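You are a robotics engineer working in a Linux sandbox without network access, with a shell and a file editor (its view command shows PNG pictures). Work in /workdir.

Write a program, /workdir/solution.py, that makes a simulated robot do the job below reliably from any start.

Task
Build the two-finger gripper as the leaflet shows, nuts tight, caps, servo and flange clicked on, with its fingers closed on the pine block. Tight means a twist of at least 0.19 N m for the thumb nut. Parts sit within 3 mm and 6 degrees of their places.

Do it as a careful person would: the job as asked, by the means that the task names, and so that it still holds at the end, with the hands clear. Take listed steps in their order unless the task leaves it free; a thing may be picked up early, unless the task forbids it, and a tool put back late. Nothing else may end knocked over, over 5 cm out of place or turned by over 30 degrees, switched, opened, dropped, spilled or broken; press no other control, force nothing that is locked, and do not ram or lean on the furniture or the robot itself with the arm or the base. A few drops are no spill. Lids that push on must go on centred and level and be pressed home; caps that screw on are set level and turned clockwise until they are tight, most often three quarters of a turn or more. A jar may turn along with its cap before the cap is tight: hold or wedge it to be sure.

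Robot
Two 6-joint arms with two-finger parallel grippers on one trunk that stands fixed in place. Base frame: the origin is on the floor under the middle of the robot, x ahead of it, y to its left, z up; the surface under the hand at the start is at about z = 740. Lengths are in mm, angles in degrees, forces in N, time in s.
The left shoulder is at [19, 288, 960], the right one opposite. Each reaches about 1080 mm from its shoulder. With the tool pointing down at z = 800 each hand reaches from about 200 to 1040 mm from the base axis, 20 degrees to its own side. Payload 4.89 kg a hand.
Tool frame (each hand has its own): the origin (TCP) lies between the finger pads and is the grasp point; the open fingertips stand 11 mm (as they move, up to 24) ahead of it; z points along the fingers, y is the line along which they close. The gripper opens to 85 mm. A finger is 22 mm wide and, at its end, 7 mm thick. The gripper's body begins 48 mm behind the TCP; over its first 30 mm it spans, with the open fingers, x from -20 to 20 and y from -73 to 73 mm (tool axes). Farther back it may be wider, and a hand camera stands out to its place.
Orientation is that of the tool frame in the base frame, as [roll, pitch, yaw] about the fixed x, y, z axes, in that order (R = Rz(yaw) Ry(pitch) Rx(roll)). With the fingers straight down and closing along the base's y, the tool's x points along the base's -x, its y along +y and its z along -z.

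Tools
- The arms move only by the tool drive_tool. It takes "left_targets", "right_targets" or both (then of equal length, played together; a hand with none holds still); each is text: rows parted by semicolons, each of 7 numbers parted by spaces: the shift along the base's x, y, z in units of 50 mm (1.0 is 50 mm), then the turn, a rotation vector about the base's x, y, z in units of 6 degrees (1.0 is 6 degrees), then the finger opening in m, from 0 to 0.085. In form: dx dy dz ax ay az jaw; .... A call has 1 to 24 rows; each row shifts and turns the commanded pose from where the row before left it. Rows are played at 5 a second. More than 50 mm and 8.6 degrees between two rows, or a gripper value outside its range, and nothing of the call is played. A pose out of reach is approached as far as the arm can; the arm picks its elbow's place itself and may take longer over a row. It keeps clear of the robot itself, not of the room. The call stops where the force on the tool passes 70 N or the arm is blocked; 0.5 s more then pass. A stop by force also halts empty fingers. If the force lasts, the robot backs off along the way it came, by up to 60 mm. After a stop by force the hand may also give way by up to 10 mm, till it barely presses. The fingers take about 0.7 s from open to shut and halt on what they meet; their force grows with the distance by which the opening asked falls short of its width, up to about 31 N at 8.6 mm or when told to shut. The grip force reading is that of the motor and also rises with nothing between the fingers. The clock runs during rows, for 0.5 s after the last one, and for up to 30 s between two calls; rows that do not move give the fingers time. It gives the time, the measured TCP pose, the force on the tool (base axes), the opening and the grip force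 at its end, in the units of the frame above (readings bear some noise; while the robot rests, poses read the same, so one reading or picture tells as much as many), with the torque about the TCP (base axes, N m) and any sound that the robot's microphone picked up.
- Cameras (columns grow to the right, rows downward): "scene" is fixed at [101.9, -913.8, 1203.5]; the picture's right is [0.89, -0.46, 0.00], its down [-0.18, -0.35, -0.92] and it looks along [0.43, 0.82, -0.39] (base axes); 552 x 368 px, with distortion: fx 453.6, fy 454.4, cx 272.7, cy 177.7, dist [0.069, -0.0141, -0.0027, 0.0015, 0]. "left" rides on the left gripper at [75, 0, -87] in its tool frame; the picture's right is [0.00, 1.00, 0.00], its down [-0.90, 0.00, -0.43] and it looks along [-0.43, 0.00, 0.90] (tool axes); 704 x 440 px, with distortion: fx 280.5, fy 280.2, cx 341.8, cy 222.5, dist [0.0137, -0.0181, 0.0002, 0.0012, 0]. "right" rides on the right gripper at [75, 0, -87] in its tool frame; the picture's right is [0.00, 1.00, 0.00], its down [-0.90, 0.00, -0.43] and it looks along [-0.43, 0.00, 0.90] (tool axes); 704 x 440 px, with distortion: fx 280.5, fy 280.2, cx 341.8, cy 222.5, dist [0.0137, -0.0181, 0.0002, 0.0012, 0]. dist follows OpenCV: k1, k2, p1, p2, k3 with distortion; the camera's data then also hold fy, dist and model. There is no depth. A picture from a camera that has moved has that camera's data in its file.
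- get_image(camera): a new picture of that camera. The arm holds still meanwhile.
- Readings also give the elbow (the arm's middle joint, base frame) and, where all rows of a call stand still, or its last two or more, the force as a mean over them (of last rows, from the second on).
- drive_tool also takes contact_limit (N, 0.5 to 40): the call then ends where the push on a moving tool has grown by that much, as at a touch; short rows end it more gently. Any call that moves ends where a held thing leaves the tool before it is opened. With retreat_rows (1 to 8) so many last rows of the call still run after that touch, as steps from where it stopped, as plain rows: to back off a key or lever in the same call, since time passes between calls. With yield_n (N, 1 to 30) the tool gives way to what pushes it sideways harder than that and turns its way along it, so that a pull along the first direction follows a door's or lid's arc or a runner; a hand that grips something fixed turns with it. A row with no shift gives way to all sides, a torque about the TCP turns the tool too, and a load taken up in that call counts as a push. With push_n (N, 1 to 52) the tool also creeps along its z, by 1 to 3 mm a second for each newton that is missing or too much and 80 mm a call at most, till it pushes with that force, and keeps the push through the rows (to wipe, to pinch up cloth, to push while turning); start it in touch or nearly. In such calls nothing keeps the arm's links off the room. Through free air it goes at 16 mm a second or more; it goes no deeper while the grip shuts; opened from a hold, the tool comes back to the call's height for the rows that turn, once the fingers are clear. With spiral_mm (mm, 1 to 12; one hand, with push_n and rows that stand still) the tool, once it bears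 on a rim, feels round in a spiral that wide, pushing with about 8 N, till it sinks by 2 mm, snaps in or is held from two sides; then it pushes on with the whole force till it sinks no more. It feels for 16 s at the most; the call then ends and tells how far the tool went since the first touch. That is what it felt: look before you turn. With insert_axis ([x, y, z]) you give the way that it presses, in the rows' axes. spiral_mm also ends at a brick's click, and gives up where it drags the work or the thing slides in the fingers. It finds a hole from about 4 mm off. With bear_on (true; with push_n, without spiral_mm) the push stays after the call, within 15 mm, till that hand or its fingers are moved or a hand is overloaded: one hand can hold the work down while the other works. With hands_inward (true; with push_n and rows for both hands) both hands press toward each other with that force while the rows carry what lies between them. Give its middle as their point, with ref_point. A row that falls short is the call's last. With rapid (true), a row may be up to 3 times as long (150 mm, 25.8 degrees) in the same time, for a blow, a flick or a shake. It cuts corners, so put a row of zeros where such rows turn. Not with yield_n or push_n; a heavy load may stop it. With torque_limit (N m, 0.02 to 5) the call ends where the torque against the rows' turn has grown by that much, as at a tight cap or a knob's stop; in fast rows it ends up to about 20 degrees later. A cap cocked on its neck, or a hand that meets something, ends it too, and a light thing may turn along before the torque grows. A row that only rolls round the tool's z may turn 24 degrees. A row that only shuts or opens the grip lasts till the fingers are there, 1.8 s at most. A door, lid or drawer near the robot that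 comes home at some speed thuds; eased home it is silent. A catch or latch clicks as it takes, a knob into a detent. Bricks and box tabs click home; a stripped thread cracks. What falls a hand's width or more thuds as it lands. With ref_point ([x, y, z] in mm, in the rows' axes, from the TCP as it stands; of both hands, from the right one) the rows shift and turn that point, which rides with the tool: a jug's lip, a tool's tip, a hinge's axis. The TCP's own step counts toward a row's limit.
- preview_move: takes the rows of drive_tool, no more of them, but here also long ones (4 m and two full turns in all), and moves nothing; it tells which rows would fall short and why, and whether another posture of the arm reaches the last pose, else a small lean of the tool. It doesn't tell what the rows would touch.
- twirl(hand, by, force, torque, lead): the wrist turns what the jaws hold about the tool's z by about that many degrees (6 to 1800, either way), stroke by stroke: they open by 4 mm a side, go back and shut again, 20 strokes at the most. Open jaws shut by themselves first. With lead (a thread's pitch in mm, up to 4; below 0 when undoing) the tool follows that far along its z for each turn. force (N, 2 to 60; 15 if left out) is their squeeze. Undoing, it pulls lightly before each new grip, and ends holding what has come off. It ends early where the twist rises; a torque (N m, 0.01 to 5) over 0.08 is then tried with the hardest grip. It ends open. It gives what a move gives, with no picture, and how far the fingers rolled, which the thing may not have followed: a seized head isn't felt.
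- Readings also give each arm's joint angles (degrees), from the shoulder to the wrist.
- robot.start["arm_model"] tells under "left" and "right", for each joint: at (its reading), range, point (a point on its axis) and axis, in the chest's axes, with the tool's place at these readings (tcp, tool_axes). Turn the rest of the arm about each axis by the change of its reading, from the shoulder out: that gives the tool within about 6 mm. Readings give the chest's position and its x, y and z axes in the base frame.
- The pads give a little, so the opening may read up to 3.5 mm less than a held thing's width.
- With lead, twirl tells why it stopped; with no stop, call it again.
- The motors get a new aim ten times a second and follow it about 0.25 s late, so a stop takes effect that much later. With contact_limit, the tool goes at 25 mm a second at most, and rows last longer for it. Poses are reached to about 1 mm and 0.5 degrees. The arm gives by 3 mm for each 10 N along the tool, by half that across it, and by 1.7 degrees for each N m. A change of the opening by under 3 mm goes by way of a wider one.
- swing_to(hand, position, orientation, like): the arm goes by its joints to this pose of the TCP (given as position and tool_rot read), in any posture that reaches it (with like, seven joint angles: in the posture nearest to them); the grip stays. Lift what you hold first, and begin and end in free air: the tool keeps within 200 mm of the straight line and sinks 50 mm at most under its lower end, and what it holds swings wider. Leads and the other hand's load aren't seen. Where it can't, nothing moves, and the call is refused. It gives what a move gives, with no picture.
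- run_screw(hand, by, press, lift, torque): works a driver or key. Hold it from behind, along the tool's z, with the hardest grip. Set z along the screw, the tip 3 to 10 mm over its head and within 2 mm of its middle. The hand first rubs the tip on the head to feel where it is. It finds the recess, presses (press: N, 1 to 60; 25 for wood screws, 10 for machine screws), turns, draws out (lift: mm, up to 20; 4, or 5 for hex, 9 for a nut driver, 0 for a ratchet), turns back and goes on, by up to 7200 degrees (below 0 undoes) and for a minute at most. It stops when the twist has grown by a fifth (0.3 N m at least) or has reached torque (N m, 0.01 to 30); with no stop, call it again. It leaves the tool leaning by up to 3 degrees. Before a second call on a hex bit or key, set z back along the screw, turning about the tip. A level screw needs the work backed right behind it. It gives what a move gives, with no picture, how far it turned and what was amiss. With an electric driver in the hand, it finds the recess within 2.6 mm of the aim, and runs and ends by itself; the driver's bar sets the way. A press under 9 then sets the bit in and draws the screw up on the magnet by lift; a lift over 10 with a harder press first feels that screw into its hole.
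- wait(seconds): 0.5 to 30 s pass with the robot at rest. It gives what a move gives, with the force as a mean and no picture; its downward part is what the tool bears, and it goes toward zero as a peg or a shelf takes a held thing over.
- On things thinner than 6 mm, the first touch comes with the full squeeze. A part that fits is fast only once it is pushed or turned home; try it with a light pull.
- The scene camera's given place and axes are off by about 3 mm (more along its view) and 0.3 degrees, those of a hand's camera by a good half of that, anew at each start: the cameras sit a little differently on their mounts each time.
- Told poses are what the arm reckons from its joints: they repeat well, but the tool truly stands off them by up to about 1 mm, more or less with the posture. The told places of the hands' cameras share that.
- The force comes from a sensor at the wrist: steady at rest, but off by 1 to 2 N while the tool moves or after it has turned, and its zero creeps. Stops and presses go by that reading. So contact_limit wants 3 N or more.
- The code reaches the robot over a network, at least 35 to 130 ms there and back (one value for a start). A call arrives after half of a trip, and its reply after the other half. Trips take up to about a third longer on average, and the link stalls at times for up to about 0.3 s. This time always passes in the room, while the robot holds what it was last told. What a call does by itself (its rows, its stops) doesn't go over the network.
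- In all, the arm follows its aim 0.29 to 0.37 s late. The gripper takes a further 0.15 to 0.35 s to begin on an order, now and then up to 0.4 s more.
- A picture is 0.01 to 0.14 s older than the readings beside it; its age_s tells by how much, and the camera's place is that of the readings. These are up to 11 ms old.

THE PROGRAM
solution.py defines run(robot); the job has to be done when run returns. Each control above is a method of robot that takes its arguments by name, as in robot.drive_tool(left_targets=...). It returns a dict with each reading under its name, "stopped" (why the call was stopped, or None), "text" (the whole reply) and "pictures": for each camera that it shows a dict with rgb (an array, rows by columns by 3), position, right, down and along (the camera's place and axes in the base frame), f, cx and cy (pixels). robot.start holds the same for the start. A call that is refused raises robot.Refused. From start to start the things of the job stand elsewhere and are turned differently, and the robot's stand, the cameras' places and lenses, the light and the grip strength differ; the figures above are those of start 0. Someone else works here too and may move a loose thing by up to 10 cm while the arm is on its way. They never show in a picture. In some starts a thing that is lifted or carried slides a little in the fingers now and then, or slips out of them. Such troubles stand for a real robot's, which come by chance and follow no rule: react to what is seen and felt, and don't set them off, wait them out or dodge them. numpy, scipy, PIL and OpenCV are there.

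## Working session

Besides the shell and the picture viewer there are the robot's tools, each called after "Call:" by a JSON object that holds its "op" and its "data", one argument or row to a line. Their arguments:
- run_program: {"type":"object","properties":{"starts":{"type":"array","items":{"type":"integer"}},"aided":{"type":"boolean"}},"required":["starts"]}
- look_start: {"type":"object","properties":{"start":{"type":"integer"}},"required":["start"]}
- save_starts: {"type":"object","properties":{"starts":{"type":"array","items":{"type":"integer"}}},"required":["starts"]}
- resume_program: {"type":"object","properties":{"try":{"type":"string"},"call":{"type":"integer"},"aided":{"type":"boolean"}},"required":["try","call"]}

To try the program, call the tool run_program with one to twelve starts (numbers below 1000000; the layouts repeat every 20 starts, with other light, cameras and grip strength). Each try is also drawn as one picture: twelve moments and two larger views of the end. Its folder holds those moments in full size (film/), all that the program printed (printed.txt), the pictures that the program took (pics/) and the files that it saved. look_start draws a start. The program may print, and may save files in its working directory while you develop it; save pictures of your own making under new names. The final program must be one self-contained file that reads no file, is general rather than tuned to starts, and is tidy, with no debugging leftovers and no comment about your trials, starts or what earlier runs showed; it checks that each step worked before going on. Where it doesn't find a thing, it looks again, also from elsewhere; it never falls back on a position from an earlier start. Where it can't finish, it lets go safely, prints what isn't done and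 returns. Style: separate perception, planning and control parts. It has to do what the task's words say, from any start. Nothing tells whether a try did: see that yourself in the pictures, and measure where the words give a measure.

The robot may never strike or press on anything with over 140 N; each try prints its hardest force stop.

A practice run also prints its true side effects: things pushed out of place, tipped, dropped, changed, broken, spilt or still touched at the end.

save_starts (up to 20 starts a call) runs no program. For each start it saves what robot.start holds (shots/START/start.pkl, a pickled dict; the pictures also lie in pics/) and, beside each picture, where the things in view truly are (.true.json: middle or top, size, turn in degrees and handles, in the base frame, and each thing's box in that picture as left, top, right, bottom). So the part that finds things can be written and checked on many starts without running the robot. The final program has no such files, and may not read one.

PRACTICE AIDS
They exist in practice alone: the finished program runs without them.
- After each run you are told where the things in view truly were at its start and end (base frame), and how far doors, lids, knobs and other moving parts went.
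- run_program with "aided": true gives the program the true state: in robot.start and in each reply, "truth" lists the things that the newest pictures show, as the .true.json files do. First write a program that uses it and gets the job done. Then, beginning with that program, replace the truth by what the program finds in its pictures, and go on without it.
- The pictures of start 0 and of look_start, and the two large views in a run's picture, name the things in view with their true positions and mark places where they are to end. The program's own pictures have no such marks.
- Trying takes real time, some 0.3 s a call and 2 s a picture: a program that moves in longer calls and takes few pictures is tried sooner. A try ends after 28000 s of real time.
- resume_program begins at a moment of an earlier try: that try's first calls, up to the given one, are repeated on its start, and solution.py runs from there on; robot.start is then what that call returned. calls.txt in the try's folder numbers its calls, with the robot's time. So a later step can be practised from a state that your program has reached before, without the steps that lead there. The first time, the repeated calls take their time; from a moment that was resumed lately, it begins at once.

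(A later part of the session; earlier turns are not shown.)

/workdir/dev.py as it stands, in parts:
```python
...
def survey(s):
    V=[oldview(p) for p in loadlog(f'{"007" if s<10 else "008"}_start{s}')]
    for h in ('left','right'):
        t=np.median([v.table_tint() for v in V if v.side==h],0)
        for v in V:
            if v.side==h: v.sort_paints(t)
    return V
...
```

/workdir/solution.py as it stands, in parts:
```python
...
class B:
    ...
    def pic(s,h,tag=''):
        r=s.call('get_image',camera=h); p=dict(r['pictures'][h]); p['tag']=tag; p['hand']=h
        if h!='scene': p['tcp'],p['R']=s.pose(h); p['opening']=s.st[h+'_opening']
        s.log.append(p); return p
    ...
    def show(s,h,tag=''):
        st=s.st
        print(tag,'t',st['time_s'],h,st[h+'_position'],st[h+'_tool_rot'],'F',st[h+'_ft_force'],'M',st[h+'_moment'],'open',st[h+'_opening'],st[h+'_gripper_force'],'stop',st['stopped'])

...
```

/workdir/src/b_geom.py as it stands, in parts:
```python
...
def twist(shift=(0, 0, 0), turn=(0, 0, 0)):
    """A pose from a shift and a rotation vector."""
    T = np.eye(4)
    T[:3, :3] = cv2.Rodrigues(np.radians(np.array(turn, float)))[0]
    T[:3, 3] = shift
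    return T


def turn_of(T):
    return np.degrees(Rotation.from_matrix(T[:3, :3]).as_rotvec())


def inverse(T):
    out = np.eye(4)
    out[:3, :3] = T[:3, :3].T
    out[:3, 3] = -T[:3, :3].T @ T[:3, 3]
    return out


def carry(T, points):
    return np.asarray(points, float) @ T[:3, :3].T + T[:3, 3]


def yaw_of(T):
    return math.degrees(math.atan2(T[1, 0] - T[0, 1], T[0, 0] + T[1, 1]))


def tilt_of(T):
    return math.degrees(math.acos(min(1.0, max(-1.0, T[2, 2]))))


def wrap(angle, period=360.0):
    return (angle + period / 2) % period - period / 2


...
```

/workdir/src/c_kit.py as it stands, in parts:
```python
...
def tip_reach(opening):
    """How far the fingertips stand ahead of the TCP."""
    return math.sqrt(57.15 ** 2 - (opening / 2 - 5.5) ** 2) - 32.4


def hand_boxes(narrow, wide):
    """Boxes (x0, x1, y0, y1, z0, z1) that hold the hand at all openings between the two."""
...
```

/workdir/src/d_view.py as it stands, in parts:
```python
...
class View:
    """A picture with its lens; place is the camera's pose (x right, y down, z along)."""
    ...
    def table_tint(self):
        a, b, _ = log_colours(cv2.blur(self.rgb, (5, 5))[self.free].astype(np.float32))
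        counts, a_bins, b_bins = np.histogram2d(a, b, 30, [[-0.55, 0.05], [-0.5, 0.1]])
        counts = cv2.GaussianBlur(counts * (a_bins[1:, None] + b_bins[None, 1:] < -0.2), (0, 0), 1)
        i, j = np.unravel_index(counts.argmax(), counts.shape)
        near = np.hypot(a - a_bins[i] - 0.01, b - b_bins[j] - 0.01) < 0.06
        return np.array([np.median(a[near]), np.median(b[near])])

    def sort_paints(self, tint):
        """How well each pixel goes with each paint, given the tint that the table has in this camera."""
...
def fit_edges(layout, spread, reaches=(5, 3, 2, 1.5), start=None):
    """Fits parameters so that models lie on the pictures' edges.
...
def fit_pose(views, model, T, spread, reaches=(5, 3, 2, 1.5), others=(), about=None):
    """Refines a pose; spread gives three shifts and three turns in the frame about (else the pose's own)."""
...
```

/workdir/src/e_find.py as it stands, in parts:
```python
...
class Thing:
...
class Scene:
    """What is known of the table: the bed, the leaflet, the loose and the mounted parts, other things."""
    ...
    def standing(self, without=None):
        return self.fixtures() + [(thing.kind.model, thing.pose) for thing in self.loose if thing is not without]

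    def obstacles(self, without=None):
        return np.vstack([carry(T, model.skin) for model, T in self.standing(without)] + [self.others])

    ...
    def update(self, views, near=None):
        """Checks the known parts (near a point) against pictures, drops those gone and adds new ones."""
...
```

```bash
cd /workdir; cat > src/f_close.py <<'E'
# ======================================================================================
# Perception: the camera's mount, the bed and the held part from close by
# ======================================================================================

def calibrate(views, bed, beside):
    """The change of the camera's pose on its mount, and the bed's pose, that make all views agree."""
    def placed(x):
        return twist(x[:3], x[3:6]), bed @ pose(x[6], x[7], 0, x[8])

    def layout(x):
        change, T = placed(x)
        cameras = [inverse(view.place @ change) for view in views]
        return [(view, BED, camera @ T, [(model, camera @ P) for model, P in beside])
                for view, camera in zip(views, cameras)]

    x, support = fit_edges(layout, [3] * 3 + [0.4] * 3 + [6, 6, 2], (10, 7, 4, 3, 2, 1.5))
    return placed(x) + (support,)


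def fit_bed(view, scene, held=()):
    """The bed's pose as this picture has it, which takes up the arm's errors at this posture."""
    hiding = scene.standing()[2:] + list(held)
    hiding = [(model, T) for model, T in hiding if np.linalg.norm(T[:2, 3] - scene.bed[:2, 3]) < 330]
    below = pose(*view.hand[:2, 3], scene.level + PLATE)
    return fit_pose([view], BED, scene.bed, (1, 1, 0.5, 0.08, 0.08, 0.25), (5, 3, 2, 1.5), hiding, below)


def fit_mounted(view, scene, bed, name, held=()):
    """A mounted part's pose in the bed's frame, and the share of its edges met."""
    thing = scene.mounted[name]
    hiding = [(other.kind.model, bed @ other.pose) for other in scene.mounted.values() if other is not thing]
    swings = thing.kind in (RED_GEAR, BLUE_GEAR, LINK, PINION)
    spread = (0.1, 0.1, 0, 0, 0, 2) if swings else (1, 1, 0, 0, 0, 0.5 if thing.kind.period else 0)
    T, support = fit_pose([view], thing.kind.model, bed @ thing.pose, spread, (6, 4, 2, 1.5),
                          hiding + [(BED, bed)] + list(held))
    return inverse(bed) @ T, support


def fit_held(view, kind, held):
    """A held part's pose in the hand's frame, and the share of its edges met."""
    pinch = view.hand @ pose(z=4 - tip_reach(view.opening))
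    spin = 0 if not kind.period else 3 if kind is PINION else 0.4
    T, support = fit_pose([view], kind.model, view.hand @ held, (1, 0.3, 0.3, 0.2, 0.7, spin), (5, 3, 2, 1.5),
                          about=pinch)
    return inverse(view.hand) @ T, support
E
cat > src/g_plan.py <<'E'
# ======================================================================================
# Planning: the leaflet's steps
# ======================================================================================

class Step:
    """One part to mount.

    seat(mounted) is its pose on the bed, which may follow the parts named in rests_on; lead_in is
    how far above its seat it can first touch; finish is "drop", "click" or "screw".
    """

    def __init__(self, name, kind, seat, lead_in, finish="drop", rests_on=()):
        self.name, self.kind, self.seat = name, kind, seat
        self.lead_in, self.finish, self.rests_on = lead_in, finish, rests_on


def pinion_seat(mounted):
    """The pinion turned so that a gap of it faces the blue gear's nearest tooth."""
    toward = math.degrees(math.atan2(PINION_PIN[1] - GEAR_PIN[1], PINION_PIN[0] - GEAR_PIN[0]))
    past = wrap(BLUE_TOOTH + yaw_of(mounted["blue gear link"].pose) - toward, GEAR_PITCH)
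    return pose(*PINION_PIN, PLATE, toward + 180 + PINION_PITCH / 2 - past * PINION_PITCH / GEAR_PITCH)


def finger_seat(colour, side):
    def seat(mounted):
        a, b = (carry(mounted[f"{colour} {link} link"].pose, (LINK_LENGTH, 0, 0)) for link in ("gear", "plain"))
        yaw = math.degrees(math.atan2(b[1] - a[1], b[0] - a[0]) - math.atan2(-side * 12, 37))
        return pose(*(a + b)[:2] / 2, LINK_TOP, yaw) @ pose(-18.5, side * 6)
    return seat


def leaflet_steps():
    def fixed(*where):
        return lambda mounted: pose(*where)

    def turned_as(name, x, y, sense=1):
        return lambda mounted: pose(x, y, PLATE, sense * yaw_of(mounted[name].pose))

    def on_finger(name, x, y):
        return lambda mounted: mounted[name].pose @ pose(x, y, FINGER_TOP - LINK_TOP)

    sides = (("red", -1), ("blue", 1))
    steps = [Step("red gear link", RED_GEAR, fixed(GEAR_PIN[0], -GEAR_PIN[1], PLATE, -OPEN_ANGLE), 10),
             Step("blue gear link", BLUE_GEAR, turned_as("red gear link", *GEAR_PIN, -1), 10,
                  rests_on=["red gear link"])]
    steps += [Step(f"{colour} plain link", LINK, turned_as(f"{colour} gear link", LINK_PIN[0], side * LINK_PIN[1]), 10)
              for colour, side in sides]
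    steps += [Step("drive pinion", PINION, pinion_seat, 10, rests_on=["blue gear link"]),
              Step("gear cover", COVER, fixed(0, 0, SHOULDER), 16.4)]
    steps += [Step(f"{which} thumb nut", NUT, fixed(x, 0, COVER_TOP), 8.4, "screw")
              for which, x in zip(("rear", "front"), STUDS)]
    steps += [Step("flange", FLANGE, fixed(FLANGE_PINS[0], 0, PLATE), 14.3, "click"),
              Step("servo", SERVO, fixed(*PINION_PIN, COVER_TOP), 6.8, "click")]
    steps += [Step(f"{colour} finger", kind, finger_seat(colour, side), 18.5,
                   rests_on=[f"{colour} gear link", f"{colour} plain link"])
              for (colour, side), kind in zip(sides, (RED_FINGER, BLUE_FINGER))]
    steps += [Step(f"{which} {colour} cap", CAP, on_finger(f"{colour} finger", x, -side * y), 8.5, "click",
                   [f"{colour} finger"]) for colour, side in sides for which, x, y in (("rear", 0, 0), ("front", 37, 12))]
    steps += [Step(f"{colour} pad", PAD, on_finger(f"{colour} finger", BLADE[0], -side * BLADE[1]), 22,
                   rests_on=[f"{colour} finger"]) for colour, side in sides]
    return steps + [Step("pine block", BLOCK, fixed(POCKET, 0, 10), 16.7)]


# ======================================================================================
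# Planning: reach, grasps and ways
# ======================================================================================

def raised(T, height):
    return pose(z=height) @ T


class Reach:
    """Where one arm can hold its hand, fingers down."""

    WRIST_TURN, WRIST_HEIGHT, WRIST_OFFSET = 160.0, 242.0, 133.8

    def __init__(self, base):
        self.base, self.side = np.array(base[:2], float), math.copysign(1, base[1])

    def heading(self, xy):
        """The yaw at which the last joint stands in the middle of its range."""
        dx, dy = xy[:2] - self.base
        aside = math.asin(min(1.0, self.WRIST_OFFSET / math.hypot(dx, dy)))
        return math.degrees(math.atan2(dy, dx) + self.side * aside)

    def wrist_turn(self, H):
        return wrap(yaw_of(H) - self.heading(H[:2, 3]))

    def radius(self, H):
        return float(np.linalg.norm(H[:2, 3] + self.WRIST_HEIGHT * H[:2, 2] - self.base))

    def lowest(self, H):
        """How low the hand can go here before the arm meets the robot's body."""
        inside = 277 - self.radius(H)
        return 790 + 2 * inside if inside > 0 else -math.inf

    def allows(self, H):
        return abs(self.wrist_turn(H)) < self.WRIST_TURN and self.radius(H) < 885 and H[2, 3] > self.lowest(H)


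def nearby(points, xy, distance=190.0):
    return points[np.linalg.norm(points[:, :2] - xy[:2], axis=1) < distance]


def box_gaps(H, boxes, points):
    """For each point and box of the hand: the gap sideways, and the point's height over the box's underside."""
    q = carry(inverse(H), points)[:, None]
    dx = np.maximum(boxes[:, 0] - q[..., 0], q[..., 0] - boxes[:, 1]).clip(0)
    dy = np.maximum(boxes[:, 2] - q[..., 1], q[..., 1] - boxes[:, 3]).clip(0)
    return np.hypot(dx, dy), q[..., 2] - boxes[:, 4]


def room(H, boxes, points):
    """The least gap sideways that the hand keeps as it comes down to a pose."""
    gap, over = box_gaps(H, boxes, points[points[:, 2] > H[2, 3] + boxes[:, 4].min() - 5])
    return float(gap[over > -0.7].min(initial=50))


def clear_height(H, boxes, points, margin=14.0):
    """The lowest height of the TCP here at which the hand is well clear of the points."""
    gap, over = box_gaps(H, boxes, nearby(points, H[:2, 3]))
    return H[2, 3] + margin + float(over[gap < margin].max(initial=-1000))


def crowding(gap):
    return 0.5 * max(0.0, 6 - gap) ** 2 + (60 if gap < 1 else 0) + (200 if gap <= 0 else 0)


def with_load(boxes, kind, held):
    corners = carry(held, kind.model.corners)
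    return np.vstack([boxes, np.column_stack([corners.min(0), corners.max(0)]).ravel()])


class Grasp:
    """A way to hold a part: pinch is the frame between the fingertips, in the part's frame."""

    def __init__(self, pinch, width, cost):
        self.width, self.cost = width, cost
        self.hand = raised(pinch, tip_reach(width - 1))
        self.pinch = pinch

    def boxes(self, gap):
        return hand_boxes(self.width - 1, min(self.width + 2 * gap, WIDE_OPEN))

    def held(self, hand, T):
        """The pose in the hand of a part that stood at T, once the jaws have centred it."""
        seen = inverse(hand) @ T @ self.pinch
        pitch = math.degrees(math.atan2(seen[0, 2], seen[2, 2]))
        return twist((seen[0, 3], 0, seen[2, 3]), (0, pitch, 0)) @ inverse(self.pinch)


def grasps_of(kind):
    for x, y, yaw, width, tips, cost in kind.grasps:
        turns = [(turn, 0) for turn in range(0, 360, 15)] if yaw is None else [(yaw, 0), (yaw + 180, 3)]
        for turn, extra in turns:
            yield Grasp(pose(x, y, tips, turn), width, cost + extra)


def best_spin(reach, step, seat, held, width, points):
    """The turn of a part on its seat that suits the hand best, with its cost."""
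    boxes = hand_boxes(width - 1, width + 6)
    options = [(math.inf, 0.0)]
    for spin in np.arange(0, 360, step.kind.period or 15):
        H = seat @ pose(yaw=spin) @ inverse(held)
        if reach.allows(H):
            strain = abs(reach.wrist_turn(H)) / (10 if step.finish == "screw" else 80)
            options.append((crowding(room(H, boxes, points)) + strain, spin))
    return min(options)


class Pick:
    def __init__(self, cost, side, thing, grasp, gap):
        self.cost, self.side, self.thing, self.grasp, self.gap = cost, side, thing, grasp, gap

    @property
    def hand(self):
        return self.thing.pose @ self.grasp.hand


def best_pick(scene, reaches, step, things, now):
    """The cheapest way to take one of these things and mount it; now holds the busy hand's side and pose."""
    seat = scene.bed @ step.seat(scene.mounted)
    picks, placing = [], {}
    for thing in things:
        points = scene.obstacles(without=thing)
        at_thing, at_seat = nearby(points, thing.middle), nearby(points, seat[:2, 3], 260)
        for grasp in grasps_of(step.kind):
            H = thing.pose @ grasp.hand
            sides = [side for side, reach in reaches.items() if reach.allows(H)]
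            if not sides:
                continue
            tight, gap = min((crowding(room(H, grasp.boxes(gap), at_thing)) + cost, gap)
                             for gap, cost in ((6, 0), (3, 3)))
            for side in sides:
                reach = reaches[side]
                key = (side, grasp.width, grasp.cost) + (() if step.kind in (CAP, NUT, PINION) else (yaw_of(grasp.pinch),))
                if key not in placing:
                    placing[key] = best_spin(reach, step, seat, inverse(grasp.hand), grasp.width, at_seat)[0]
                cost = grasp.cost + tight + placing[key] + max(0, reach.radius(H) - 560) / 25
                cost += abs(wrap(yaw_of(H) - yaw_of(now[1]))) / 60 if side == now[0] else 2 + abs(reach.wrist_turn(H)) / 60
                picks.append(Pick(cost, side, thing, grasp, gap))
    return min((pick for pick in picks if pick.cost < math.inf), key=lambda pick: pick.cost, default=None)


def way(scene, reach, start, goal, boxes):
    """Poses that lead up, across (straight or by a corner) and down to the goal, clear of all things."""
    points = scene.obstacles()
    yaws = [reach.heading(H[:2, 3]) + reach.wrist_turn(H) for H in (start, goal)]
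    leans = [turn_of(pose(yaw=-yaw) @ H) for yaw, H in zip(yaws, (start, goal))]
    a, b = start[:2, 3], goal[:2, 3]
    options = []
    for corner in [None] + [np.array([x, y]) for x in (380, 480) for y in (a[1], b[1])]:
        line = np.array([a, b] if corner is None else [a, corner, b])
        run = np.append(0, np.cumsum(np.linalg.norm(np.diff(line, axis=0), axis=1) + 1e-3))
        shares = np.linspace(0, 1, 2 + int(max(run[-1] / 14, abs(yaws[1] - yaws[0]) / 8)))
        path = [pose(np.interp(s * run[-1], run, line[:, 0]), np.interp(s * run[-1], run, line[:, 1]), scene.level,
                     yaws[0] + s * (yaws[1] - yaws[0])) @ twist(turn=leans[0] + s * (leans[1] - leans[0])) for s in shares]
        height = max(max(clear_height(H, boxes, points), reach.lowest(H)) for H in path)
        height = max(height, scene.level + 14 - boxes[:, 4].min())
        options.append((run[-1] + 4 * height, height, shares, path))
        if height < scene.level + 190:
            break
    _, height, shares, path = min(options, key=lambda option: option[0])
    ends = max(height, start[2, 3]), max(height, goal[2, 3])
    return [raised(H, ends[0] + s * (ends[1] - ends[0]) - scene.level) for s, H in zip(shares, path)]
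E
cat > src/h_arm.py <<'E'
# ======================================================================================
# Control: one arm
# ======================================================================================

class Trouble(Exception):
    """Something didn't work as planned."""


class Link:
    """The robot and its newest readings."""

    def __init__(self, robot):
        self.robot, self.readings = robot, robot.start

    def call(self, name, **arguments):
        try:
            reply = getattr(self.robot, name)(**arguments)
        except self.robot.Refused as refusal:
            raise Trouble(f"{name} was refused: {refusal}") from refusal
        if "left_position" in reply:
            self.readings = reply
        return reply


def camera_axes(picture):
    u, _, vt = np.linalg.svd(np.column_stack([picture["right"], picture["down"], picture["along"]]))
    return u @ vt


class Arm:
    """Moves one hand. aim is the commanded pose; offset takes the arm's readings to the scene's frame."""

    def __init__(self, link, side):
        self.link, self.side = link, side
        start = link.readings
        self.reach = Reach(np.add(start["chest position"], start["arm_model"][side]["point"][0]))
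        self.offset = np.zeros(3)
        self.aim, self.jaw = self.pose, min(self.opening, WIDE_OPEN)
        picture = start["pictures"][side]
        self.mount = twist(camera_axes(picture).T @ (picture["position"] - self.pose[:3, 3]))
        self.tint = None

    @property
    def pose(self):
        T = twist(self.link.readings[self.side + "_position"] + self.offset)
        T[:3, :3] = Rotation.from_euler("xyz", self.link.readings[self.side + "_tool_rot"], degrees=True).as_matrix()
        return T @ TOOL_TO_HAND

    @property
    def opening(self):
        return float(self.link.readings[self.side + "_opening"])

    @property
    def force(self):
        return np.array(self.link.readings[self.side + "_ft_force"], float)

    def look(self):
        picture = self.link.call("get_image", camera=self.side)["pictures"][self.side]
        wrist = twist(self.pose[:3, 3])
        wrist[:3, :3] = camera_axes(picture)
        return View(picture, wrist @ self.mount, self.pose, self.opening)

    def play(self, poses, **options):
        """Plays one row for each pose; tells whether the hand got to the last one."""
        for first in range(0, len(poses), 24):
            chain = [self.aim] + poses[first:first + 24]
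            rows = [[*(b[:3, 3] - a[:3, 3]) / 50, *turn_of(b @ inverse(a)) / 6, self.jaw / 1000]
                    for a, b in zip(chain, chain[1:])]
            text = "; ".join(" ".join(f"{value:.5f}" for value in row) for row in rows)
            reply = self.link.call("drive_tool", **{self.side + "_targets": text}, **options)
            self.aim = chain[-1]
            if "push_n" in options:
                self.aim = self.pose
            elif reply["stopped"] or self._fell_short():
                self.aim = self._got_to(chain) if "contact_limit" in options else self.pose
                return False
        return True

    def _fell_short(self):
        lag = self.aim @ inverse(self.pose)
        far = np.linalg.norm(self.aim[:3, 3] - self.pose[:3, 3]) > 4 + 0.4 * np.linalg.norm(self.force)
        return far or np.linalg.norm(turn_of(lag)) > 3

    def _got_to(self, chain):
        """The commanded pose after a touch: on the rows' line, as far along as the hand got."""
        line = [T for a, b in zip(chain, chain[1:]) for T in self._steps(a, b, 0.2, 0.2)]
        here = self.pose[:3, 3]
        nearest = min([chain[0]] + line, key=lambda T: np.linalg.norm(T[:3, 3] - here))
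        return nearest if np.linalg.norm(nearest[:3, 3] - here) < 3 else self.pose

    @staticmethod
    def _steps(start, goal, step, turn_step=8.0):
        shift, turn = goal[:3, 3] - start[:3, 3], turn_of(goal @ inverse(start))
        count = max(1, math.ceil(max(np.linalg.norm(shift) / step, np.linalg.norm(turn) / turn_step)))
        poses = [twist(turn=turn * k / count) @ start for k in range(1, count + 1)]
        for k, T in enumerate(poses, 1):
            T[:3, 3] = start[:3, 3] + shift * k / count
        return poses

    def go(self, *goals, step=45.0, **options):
        """Moves in straight lines through the goals, with a rest at each corner."""
        poses = []
        for goal in goals:
            poses += poses[-1:] + self._steps(poses[-1] if poses else self.aim, goal, step)
        return self.play(poses, **options)

    def follow(self, path, goal):
        """Goes up to a path, along it and down to the goal."""
        across = [path[0]]
        for T, after in zip(path[1:], path[2:]):
            if len(self._steps(across[-1], after, 48, 8.4)) > 1:
                across += self._steps(across[-1], T, 48, 8.4)
        across += self._steps(across[-1], path[-1], 48, 8.4)
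        return self.play(self._steps(self.aim, path[0], 45) + across + path[-1:] + self._steps(path[-1], goal, 40))

    def lower(self, distance, limit=5.0, step=5.0):
        """Goes straight down; tells whether it got there without a touch."""
        return self.go(raised(self.aim, -distance), step=step, contact_limit=limit)

    def lift(self, distance, step=20.0):
        return self.go(raised(self.aim, distance), step=step)

    def settle(self, goal, tolerance=0.3, tries=6):
        """Corrects the commanded pose till the measured one lies on the goal, seen from above."""
        for attempt in range(tries):
            shift, turn = goal[:3, 3] - self.pose[:3, 3], turn_of(goal @ inverse(self.pose))
            if np.linalg.norm(shift[:2]) < tolerance and np.abs(turn).max() < tolerance:
                break
            gain = 0.6 if attempt else 0.8
            aim = twist(turn=gain * turn) @ self.aim
            aim[:3, 3] = self.aim[:3, 3] + gain * shift * (1, 1, 0)
            self.go(aim)

    def set_jaw(self, opening):
        self.jaw = min(max(opening, 0.0), WIDE_OPEN)
        self.play([self.aim])

    def grip(self, width):
        """Shuts the jaws with their full force; tells whether they hold something that wide."""
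        self.jaw = max(0.0, width - 12)
        self.play([self.aim] * 3)
        return self.holds(width)

    def holds(self, width):
        return width - 4.5 < self.opening < width + 2
E
cat > src/i_build.py <<'E'
# ======================================================================================
# Control: the job
# ======================================================================================

class Builder:
    TABLE_GUESS = 740.0
    SURVEY_SPOTS = ((675, 170), (410, 170), (410, 520), (675, 520))
    SURVEY_HEIGHT = 320.0

    def __init__(self, robot):
        self.link = Link(robot)
        self.arms = {side: Arm(self.link, side) for side in ("left", "right")}
        self.arm = self.arms["right"]
        self.scene = None
        self.load = None

    # ---------------------------------------------------------------- getting about

    def boxes(self, arm):
        boxes = hand_boxes(min(arm.jaw, arm.opening, WIDE_OPEN), min(max(arm.jaw, arm.opening), WIDE_OPEN))
        return with_load(boxes, self.load.kind, self.load.held) if self.load and arm is self.arm else boxes

    def travel(self, goal, arm=None, stay_clear=False):
        """Takes a hand over all things to the goal; with stay_clear it stops short where they are near."""
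        arm = arm or self.arm
        path = way(self.scene, arm.reach, arm.aim, goal, self.boxes(arm))
        if stay_clear:
            clear = max(clear_height(goal, self.boxes(arm), self.scene.obstacles(), 10), arm.reach.lowest(goal))
            goal = raised(goal, max(0.0, clear - goal[2, 3]))
        if not arm.follow(path, goal):
            raise Trouble(f"the {arm.side} hand didn't get where it was sent")

    def park(self, arm):
        spot = arm.reach.base + (400, arm.reach.side * 200)
        goal = pose(*spot, self.scene.level + 300, arm.reach.heading(spot))
        if np.linalg.norm(goal[:3, 3] - arm.aim[:3, 3]) > 20:
            self.travel(goal, arm)

    def use(self, side):
        for arm in self.arms.values():
            if arm.side != side:
                self.park(arm)
        self.arm = self.arms[side]
        return self.arm

    def look(self):
        view = self.arm.look()
        view.sort_paints(self.arm.tint)
        return view

    # ---------------------------------------------------------------- getting to know the table

    def prepare(self):
        """Looks over the table, gauges each hand and its camera at the bed, and finds the parts."""
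        views = {}
        height = self.TABLE_GUESS + self.SURVEY_HEIGHT
        for arm in self.arms.values():
            arm.jaw = WIDE_OPEN
            arm.lift(height - arm.aim[2, 3], 45)
            views[arm] = []
            for x, y in self.SURVEY_SPOTS:
                arm.go(pose(x, arm.reach.side * y, height))
                views[arm].append(arm.look())
            arm.tint = np.median([view.table_tint() for view in views[arm]], 0)
            for view in views[arm]:
                view.sort_paints(arm.tint)
        self.scene = Scene(sum(views.values(), []), self.TABLE_GUESS)
        beds = {}
        for arm in self.arms.values():
            self.use(arm.side)
            change, beds[arm] = self.gauge(arm)
            arm.mount = arm.mount @ change
            for view in views[arm]:
                view.place = view.place @ change
        bed = beds[self.arm]
        for arm in self.arms.values():
            arm.offset = carry(bed, (20, 0, 0)) - carry(beds[arm], (20, 0, 0))
            arm.aim = twist(arm.offset) @ arm.aim
            for view in views[arm]:
                view.place, view.hand = twist(arm.offset) @ view.place, twist(arm.offset) @ view.hand
        self.scene = Scene(sum(views.values(), []), bed[2, 3])
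        self.scene.bed = bed

    def gauge(self, arm):
        """Touches the bed's plate for its height, then looks at it from four sides."""
        scene = self.scene
        spot = scene.bed @ pose(-45, -22, PLATE + tip_reach(0))
        spot = min((spot, spot @ pose(yaw=180)), key=lambda H: abs(arm.reach.wrist_turn(H)))
        arm.jaw = 0.0
        self.travel(raised(spot, 45))
        if arm.lower(65, 4):
            raise Trouble("the bed wasn't felt where it was seen")
        arm.lift(3)
        arm.lower(8, 3.5, 1)
        bed = raised(scene.bed, arm.pose[2, 3] - spot[2, 3])
        arm.lift(45)
        arm.jaw = WIDE_OPEN
        views = []
        for turn, x in ((-125, 50), (-40, -30), (45, 60), (130, -20)):
            at = carry(bed, (x, 0, 85))
            self.travel(pose(*at, arm.reach.heading(at) + turn), stay_clear=True)
            views.append(arm.look())
        change, bed, support = calibrate(views, bed, scene.standing()[2:])
        if support < 0.4:
            raise Trouble(f"the {arm.side} camera couldn't be gauged on the bed")
        return change, bed

    def search(self, kind, around=None):
        """Looks for a part from above: round the place where it was, then all over the table."""
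        scene = self.scene
        spots = [(x, side * y) for side in (self.arm.reach.side, -self.arm.reach.side) for x, y in self.SURVEY_SPOTS]
        if around is not None:
            spots.insert(0, (min(max(around[0] + 20, 400), 780), around[1]))
        for x, y in spots:
            goal = pose(x, y, scene.level + self.SURVEY_HEIGHT - 40)
            if not (self.arm.reach.allows(goal) and y * self.arm.reach.side > -150):
                self.use("left" if y > 0 else "right")
            self.arm.jaw = WIDE_OPEN
            self.travel(goal, stay_clear=True)
            scene.update([self.look()])
            if scene.all_of(kind):
                return
        raise Trouble(f"no {kind.name} was found")

    # ---------------------------------------------------------------- taking a part

    def plan_pick(self, step, things, sides):
        reaches = {side: self.arms[side].reach for side in sides}
        return best_pick(self.scene, reaches, step, things, (self.arm.side, self.arm.aim))

    def approach(self, step):
        """Brings an open hand over a part of the step's kind, seen just now; gives the pick."""
        scene, lost_at = self.scene, None
        for _ in range(5):
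            if not scene.all_of(step.kind):
                self.search(step.kind, lost_at)
            pick = self.plan_pick(step, scene.all_of(step.kind), self.arms)
            if pick is None:
                raise Trouble(f"no hand reaches the {step.kind.name}")
            arm, lost_at = self.use(pick.side), pick.thing.middle
            arm.jaw = WIDE_OPEN
            self.travel(raised(pick.hand, 55), stay_clear=True)
            scene.update([self.look()], lost_at)
            if pick.thing in scene.loose:
                closer = self.plan_pick(step, [pick.thing], [pick.side])
                if closer is not None:
                    return closer
        raise Trouble(f"the {step.kind.name} wasn't seen from close by")

    def fetch(self, step):
        pick = self.approach(step)
        arm, grasp, thing = self.arm, pick.grasp, pick.thing
        arm.jaw = min(grasp.width + 2 * pick.gap, WIDE_OPEN)
        above = step.kind.model.high[2] - grasp.pinch[2, 3] + 8
        self.scene.loose.remove(thing)
        self.travel(raised(pick.hand, max(above, 30)))
        arm.settle(pick.hand, 0.6, 3)
        arm.lower(arm.pose[2, 3] - pick.hand[2, 3])
        if arm.pose[2, 3] > pick.hand[2, 3] + 2.5 or not arm.grip(grasp.width):
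            arm.set_jaw(grasp.width + 2 * pick.gap)
            arm.lift(max(above, 30))
            self.scene.loose.append(thing)
            raise Trouble(f"the {step.kind.name} wasn't gripped")
        self.load = Load(step.kind, grasp.width, grasp.held(arm.pose, thing.pose))
        arm.lift(20, 10)
        self.load.held = fit_held(self.look(), step.kind, self.load.held)[0]

    # ---------------------------------------------------------------- mounting it

    def line_up(self, step, spin):
        """Looks at the held part and the bed; gives the bed's pose and the hand's pose that seats the part."""
        arm, scene, load = self.arm, self.scene, self.load
        if not arm.holds(load.width):
            raise Trouble(f"the {step.kind.name} slipped from the hand")
        view = self.look()
        load.held = fit_held(view, load.kind, load.held)[0]
        held = [(load.kind.model, view.hand @ load.held)]
        bed = fit_bed(view, scene, held)[0]
        for name in step.rests_on:
            scene.mounted[name].pose = fit_mounted(view, scene, bed, name, held)[0]
        return bed, bed @ step.seat(scene.mounted) @ pose(yaw=spin) @ inverse(load.held)

    def mount(self, step):
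        arm, scene, load = self.arm, self.scene, self.load
        seat = scene.bed @ step.seat(scene.mounted)
        spin = best_spin(arm.reach, step, seat, load.held, load.width, nearby(scene.obstacles(), seat[:2, 3], 260))[1]
        goal = seat @ pose(yaw=spin) @ inverse(load.held)
        self.travel(raised(goal, step.lead_in + 22))
        arm.lower(14)
        bed, goal = self.line_up(step, spin)
        arm.go(raised(goal, step.lead_in + 5))
        arm.settle(goal)
        arm.lower(arm.pose[2, 3] - goal[2, 3] - step.lead_in - 2)
        arm.settle(goal, 0.4)
        arm.lower(step.lead_in + 6, 7, 2)
        gap = arm.pose[2, 3] - goal[2, 3]
        if step.finish == "screw":
            self.link.call("twirl", hand=arm.side, by=1800, force=15, torque=0.26, lead=2)
            arm.aim, arm.jaw = arm.pose, arm.opening
        elif step.finish == "click":
            arm.lower(gap + 12, 30, 1)
        elif gap > 1.5:
            arm.lower(gap + 5, 15, 1)
            if arm.pose[2, 3] - goal[2, 3] > 1.5:
                raise Trouble(f"the {step.name} doesn't go home")
        scene.mounted[step.name] = Thing(step.kind, step.seat(scene.mounted) @ pose(yaw=spin))
        arm.set_jaw(load.width + 6)
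        self.load = None
        arm.lift(step.kind.model.high[2] + 15)
        arm.jaw = WIDE_OPEN
        self.travel(raised(goal, 55), stay_clear=True)
        view = self.look()
        scene.mounted[step.name].pose = fit_mounted(view, scene, fit_bed(view, scene)[0], step.name)[0]

    def build(self, steps):
        for step in steps:
            self.fetch(step)
            self.mount(step)


class Load:
    """A part in the jaws; held is its pose in the hand's frame."""

    def __init__(self, kind, width, held):
        self.kind, self.width, self.held = kind, width, held


def run(robot):
    builder = Builder(robot)
    try:
        builder.prepare()
        builder.build(leaflet_steps())
    except Trouble as trouble:
        print(f"Not done: {trouble}.")
E
python - <<'E'
s=open('/workdir/src/e_find.py').read()
s=s.replace("    def obstacles(self","    def all_of(self, kind):\n        return [thing for thing in self.loose if thing.kind is kind]\n\n    def obstacles(self")
open('/workdir/src/e_find.py','w').write(s)
E
cat > src/z_dev.py <<'E'
# ---- development tail (not part of the final program)
import pickle, time, traceback, base64, zlib, sys
np.set_printoptions(precision=2, suppress=True, linewidth=220)
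class Dev:
    f = None; views = []; calls = CALL0; step = ''; b = None; t0 = time.time()
def dlog(*a):
    if Dev.f is None: Dev.f = open('trace.txt', 'w')
    print(*a, file=Dev.f, flush=True)
def six(T): return np.append(T[:3, 3], turn_of(T))
def dump_state(b):
    s = b.scene
    return dict(arm=b.arm.side, load=b.load and {**b.load.__dict__, 'kind': b.load.kind.name},
                arms={k: {x: y for x, y in a.__dict__.items() if x not in ('link', 'reach')} for k, a in b.arms.items()},
                extra={k: v for k, v in b.__dict__.items() if k not in ('link', 'arms', 'arm', 'scene', 'load')},
                scene=s and {**s.__dict__, 'loose': [{**t.__dict__, 'kind': t.kind.name} for t in s.loose],
                             'mounted': {n: {**t.__dict__, 'kind': t.kind.name} for n, t in s.mounted.items()}})
def _obj(cls, d):
    o = cls.__new__(cls); o.__dict__.update(d)
    if 'kind' in d: o.kind = {k.name: k for k in KINDS}[d['kind']]
    return o
def load_scene(d):
    s = _obj(Scene, d); s.loose = [_obj(Thing, t) for t in s.loose]; s.mounted = {n: _obj(Thing, t) for n, t in s.mounted.items()}
    return s
class Tap:
    def __init__(s, robot): s.robot = robot; s.start = robot.start; s.Refused = robot.Refused
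    def __getattr__(s, name):
        def call(**k):
            r = getattr(s.robot, name)(**k); Dev.calls += 1
            if name == 'get_image':
                Dev.pic = r['pictures'][k['camera']]; return r
            h = k.get('hand') or ('left' if 'left_targets' in k else 'right' if 'right_targets' in k else Dev.b.arm.side)
            o = {a: b for a, b in k.items() if 'targets' not in a and a != 'hand'}; cmd = ''
            if h + '_targets' in k:
                rows = np.array([x.split() for x in k[h + '_targets'].split(';')], float)
                cmd = f"n{len(rows)} d{rows[:, :3].sum(0) * 50} w{rows[:, 3:6].sum(0) * 6} j{rows[-1, 6] * 1000:.1f}"
            if h + '_position' not in r:
                dlog('  ', Dev.calls, name, r.get('text')); return r
            known = [x for x in r if x.startswith(('left_', 'right_', 'chest')) or x in ('text', 'time_s', 'stopped', 'pictures', 'truth')]
            more = {x: r[x] for x in r if x not in known}
            txt = [l for l in r['text'].split('\n') if not l.startswith(('left_', 'right_', 'chest', 'time_s'))]
            T = twist(r[h + '_position']); T[:3, :3] = Rotation.from_euler('xyz', r[h + '_tool_rot'], degrees=True).as_matrix(); T = T @ TOOL_TO_HAND
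            dlog('  ', Dev.calls, f"t{r['time_s']}", h[0], name if name != 'drive_tool' else '', cmd, o or '', '->', T[:3, 3], f"y{yaw_of(T):.1f}", 'F', r[h + '_ft_force'],
                 'M', r[h + '_moment'], 'o', r[h + '_opening'], r[h + '_gripper_force'], 'STOP' if r['stopped'] else '', ' | '.join(txt) if (txt and (r['stopped'] or more or name != 'drive_tool' or o.get('push_n'))) else '')
            return r
        return call
def wrap_fn(owner, name, show):
    g = owner[name] if isinstance(owner, dict) else getattr(owner, name)
    def h(*a, **k):
        r = g(*a, **k); show(r, *a, **k); return r
    if isinstance(owner, dict): owner[name] = h
    else: setattr(owner, name, h)
def _look(v, arm):
    p = {k: Dev.pic[k] for k in ('f', 'fy', 'cx', 'cy', 'dist')}
    p.update(png=cv2.imencode('.png', v.rgb)[1].tobytes(), place=v.place, hand=v.hand, opening=v.opening, side=arm.side, step=Dev.step, call=Dev.calls, state=dump_state(Dev.b),
             caller=[sys._getframe(k).f_code.co_name for k in (2, 3)])
    with open('views.pkl', 'ab') as f: pickle.dump(p, f)
    dlog('  ', Dev.calls, 'LOOK', len(Dev.views), p['caller']); Dev.views.append(0)
def hook():
    G = globals()
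    wrap_fn(Arm, 'look', _look)
    wrap_fn(G, 'calibrate', lambda r, *a: dlog('CAL', six(r[0]), six(r[1]), f'{r[2]:.2f}'))
    wrap_fn(G, 'fit_bed', lambda r, v, s, *a: dlog(' bed', six(inverse(pose(*v.hand[:2, 3], s.level)) @ r[0] @ inverse(s.bed) @ pose(*v.hand[:2, 3], s.level)), f'{r[1]:.2f}'))
    wrap_fn(G, 'fit_mounted', lambda r, v, s, b, n, *a, **k: dlog(' mounted', n, r[0][:3, 3], f'{yaw_of(r[0]):.2f}', 'was', s.mounted[n].pose[:3, 3], f'{yaw_of(s.mounted[n].pose):.2f}', f'{r[1]:.2f}'))
    wrap_fn(G, 'fit_held', lambda r, v, k, h, *a, **kw: dlog(' held', six(pose(z=tip_reach(v.opening) - 4) @ r[0] @ inverse(h) @ pose(z=4 - tip_reach(v.opening))), f'{r[1]:.2f}'))
    wrap_fn(G, 'best_pick', lambda r, *a, **k: r and dlog(' pick', r.side, r.thing.middle, f'yaw {yaw_of(r.hand):.0f} cost {r.cost:.1f} gap {r.gap} pinch', r.grasp.pinch[:3, 3], f'{yaw_of(r.grasp.pinch):.0f}'))
    wrap_fn(Arm, 'settle', lambda r, arm, goal, *a, **k: dlog(' settled', (goal - arm.pose)[:3, 3], turn_of(goal @ inverse(arm.pose))))
    wrap_fn(Builder, 'line_up', lambda r, b, *a, **k: dlog(' goal', r[1][:3, 3] - b.arm.offset, f'{yaw_of(r[1]):.2f} tilt {tilt_of(r[1]):.2f}'))
    init = Trouble.__init__
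    def tinit(self, *a): dlog('TROUBLE', Dev.calls, *a); print('trouble', Dev.calls, *a); init(self, *a)
    Trouble.__init__ = tinit
    build = Builder.build
    def stepwise(self, steps):
        for step in steps:
            if step.name in self.scene.mounted: continue
            if step.name == STOP_AT: raise SystemExit
            Dev.step = step.name
            with open('states.pkl', 'ab') as f: pickle.dump((step.name, Dev.calls, dump_state(self)), f)
            dlog('STEP', step.name, 'call', Dev.calls, f'real {time.time() - Dev.t0:.0f} cpu {time.process_time():.0f}')
            build(self, [step])
        Dev.step = 'end'
        with open('states.pkl', 'ab') as f: pickle.dump(('end', Dev.calls, dump_state(self)), f)
        dlog('STEP end call', Dev.calls)
    Builder.build = stepwise
    binit = Builder.__init__
    def newinit(self, robot):
        Dev.b = self
        if not STATE: return binit(self, robot)
        d = pickle.loads(zlib.decompress(base64.b64decode(STATE)))
        self.link = Link(robot); self.arms = {}
        for k, a in d['arms'].items():
            self.arms[k] = _obj(Arm, a); self.arms[k].link = self.link; self.arms[k].reach = Reach((60, 420 if k == 'left' else -420))
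        self.arm = self.arms[d['arm']]; self.scene = load_scene(d['scene']); self.load = d['load'] and _obj(Load, d['load']); self.__dict__.update(d['extra'])
        self.prepare = lambda: None
    Builder.__init__ = newinit
plain_run = run
def run(robot):
    hook()
    try: (EXPERIMENT or plain_run)(Tap(robot))
    except SystemExit: pass
    except Exception:
        dlog(traceback.format_exc()); print(traceback.format_exc()[-900:])
    print('calls', Dev.calls, 'step', Dev.step, f'real {time.time() - Dev.t0:.0f}')
EXPERIMENT = None
E
cat > make.py <<'E'
"""make.py [final] | [stop=NAME] [from=RUN:STEP] [exp=FILE]"""
import sys,glob,pickle,base64,zlib
A=dict(a.split('=',1) if '=' in a else (a,1) for a in sys.argv[1:])
parts=[open(f).read().strip('\n') for f in sorted(glob.glob('/workdir/src/[a-y]_*.py'))]
s=parts[0]+'\n\n\n'+'\n\n\n'.join(parts[1:])+'\n'
if 'final' not in A:
    state,call='',0
    if 'from' in A:
        run,step=A['from'].split(':'); f=open(f'/workdir/runs/{run}/states.pkl','rb')
        while True:
            n,call,d=pickle.load(f)
            if n==step: break
        state=base64.b64encode(zlib.compress(pickle.dumps(d))).decode(); print('resume',run,'call',call)
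    s+=f'\n\nSTATE={state!r}\nCALL0={call}\nSTOP_AT={A.get("stop")!r}\n'+open('/workdir/src/z_dev.py').read()
    if 'exp' in A: s+=open(A['exp']).read()
open('/workdir/solution.py','w').write(s); compile(s,'s','exec'); print(len(s.split('\n')),'lines')
E
python make.py; python -c "
import solution as S,time
from dev import *
V=survey(0); sc=Scene(V,740.)
R={'left':Reach((60,420)),'right':Reach((60,-420))}
for st in leaflet_steps():
    t=time.time(); p=best_pick(sc,R,st,sc.all_of(st.kind),('right',pose(500,0,900)))
    seat=sc.bed@st.seat(sc.mounted); c,spin=best_spin(R[p.side],st,seat,inverse(p.grasp.hand),p.grasp.width,sc.obstacles(p.thing))
    sc.loose.remove(p.thing); G=seat@pose(yaw=spin)@p.grasp.hand; t1=time.time()
    W=way(sc,R[p.side],p.hand,raised(G,30),with_load(p.grasp.boxes(0),st.kind,inverse(p.grasp.hand)))
    print(st.name,p.side,round(p.cost,1),p.gap,p.grasp.pinch[:3,3],round(yaw_of(p.grasp.pinch)),'yaw',round(yaw_of(p.hand)),'->',round(yaw_of(G)),round(c,1),'h',round(W[0][2,3]),f'{t1-t:.1f} {time.time()-t1:.1f}s')
    sc.mounted[st.name]=Thing(st.kind,st.seat(sc.mounted))
"
```

```text
1607 linesTraceback (most recent call last):
  File "<string>", line 8, in <module>
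    seat=sc.bed@st.seat(sc.mounted); c,spin=best_spin(R[p.side],st,seat,inverse(p.grasp.hand),p.grasp.width,sc.obstacles(p.thing))
                                                        ^^^^^^
AttributeError: 'NoneType' object has no attribute 'side'
```

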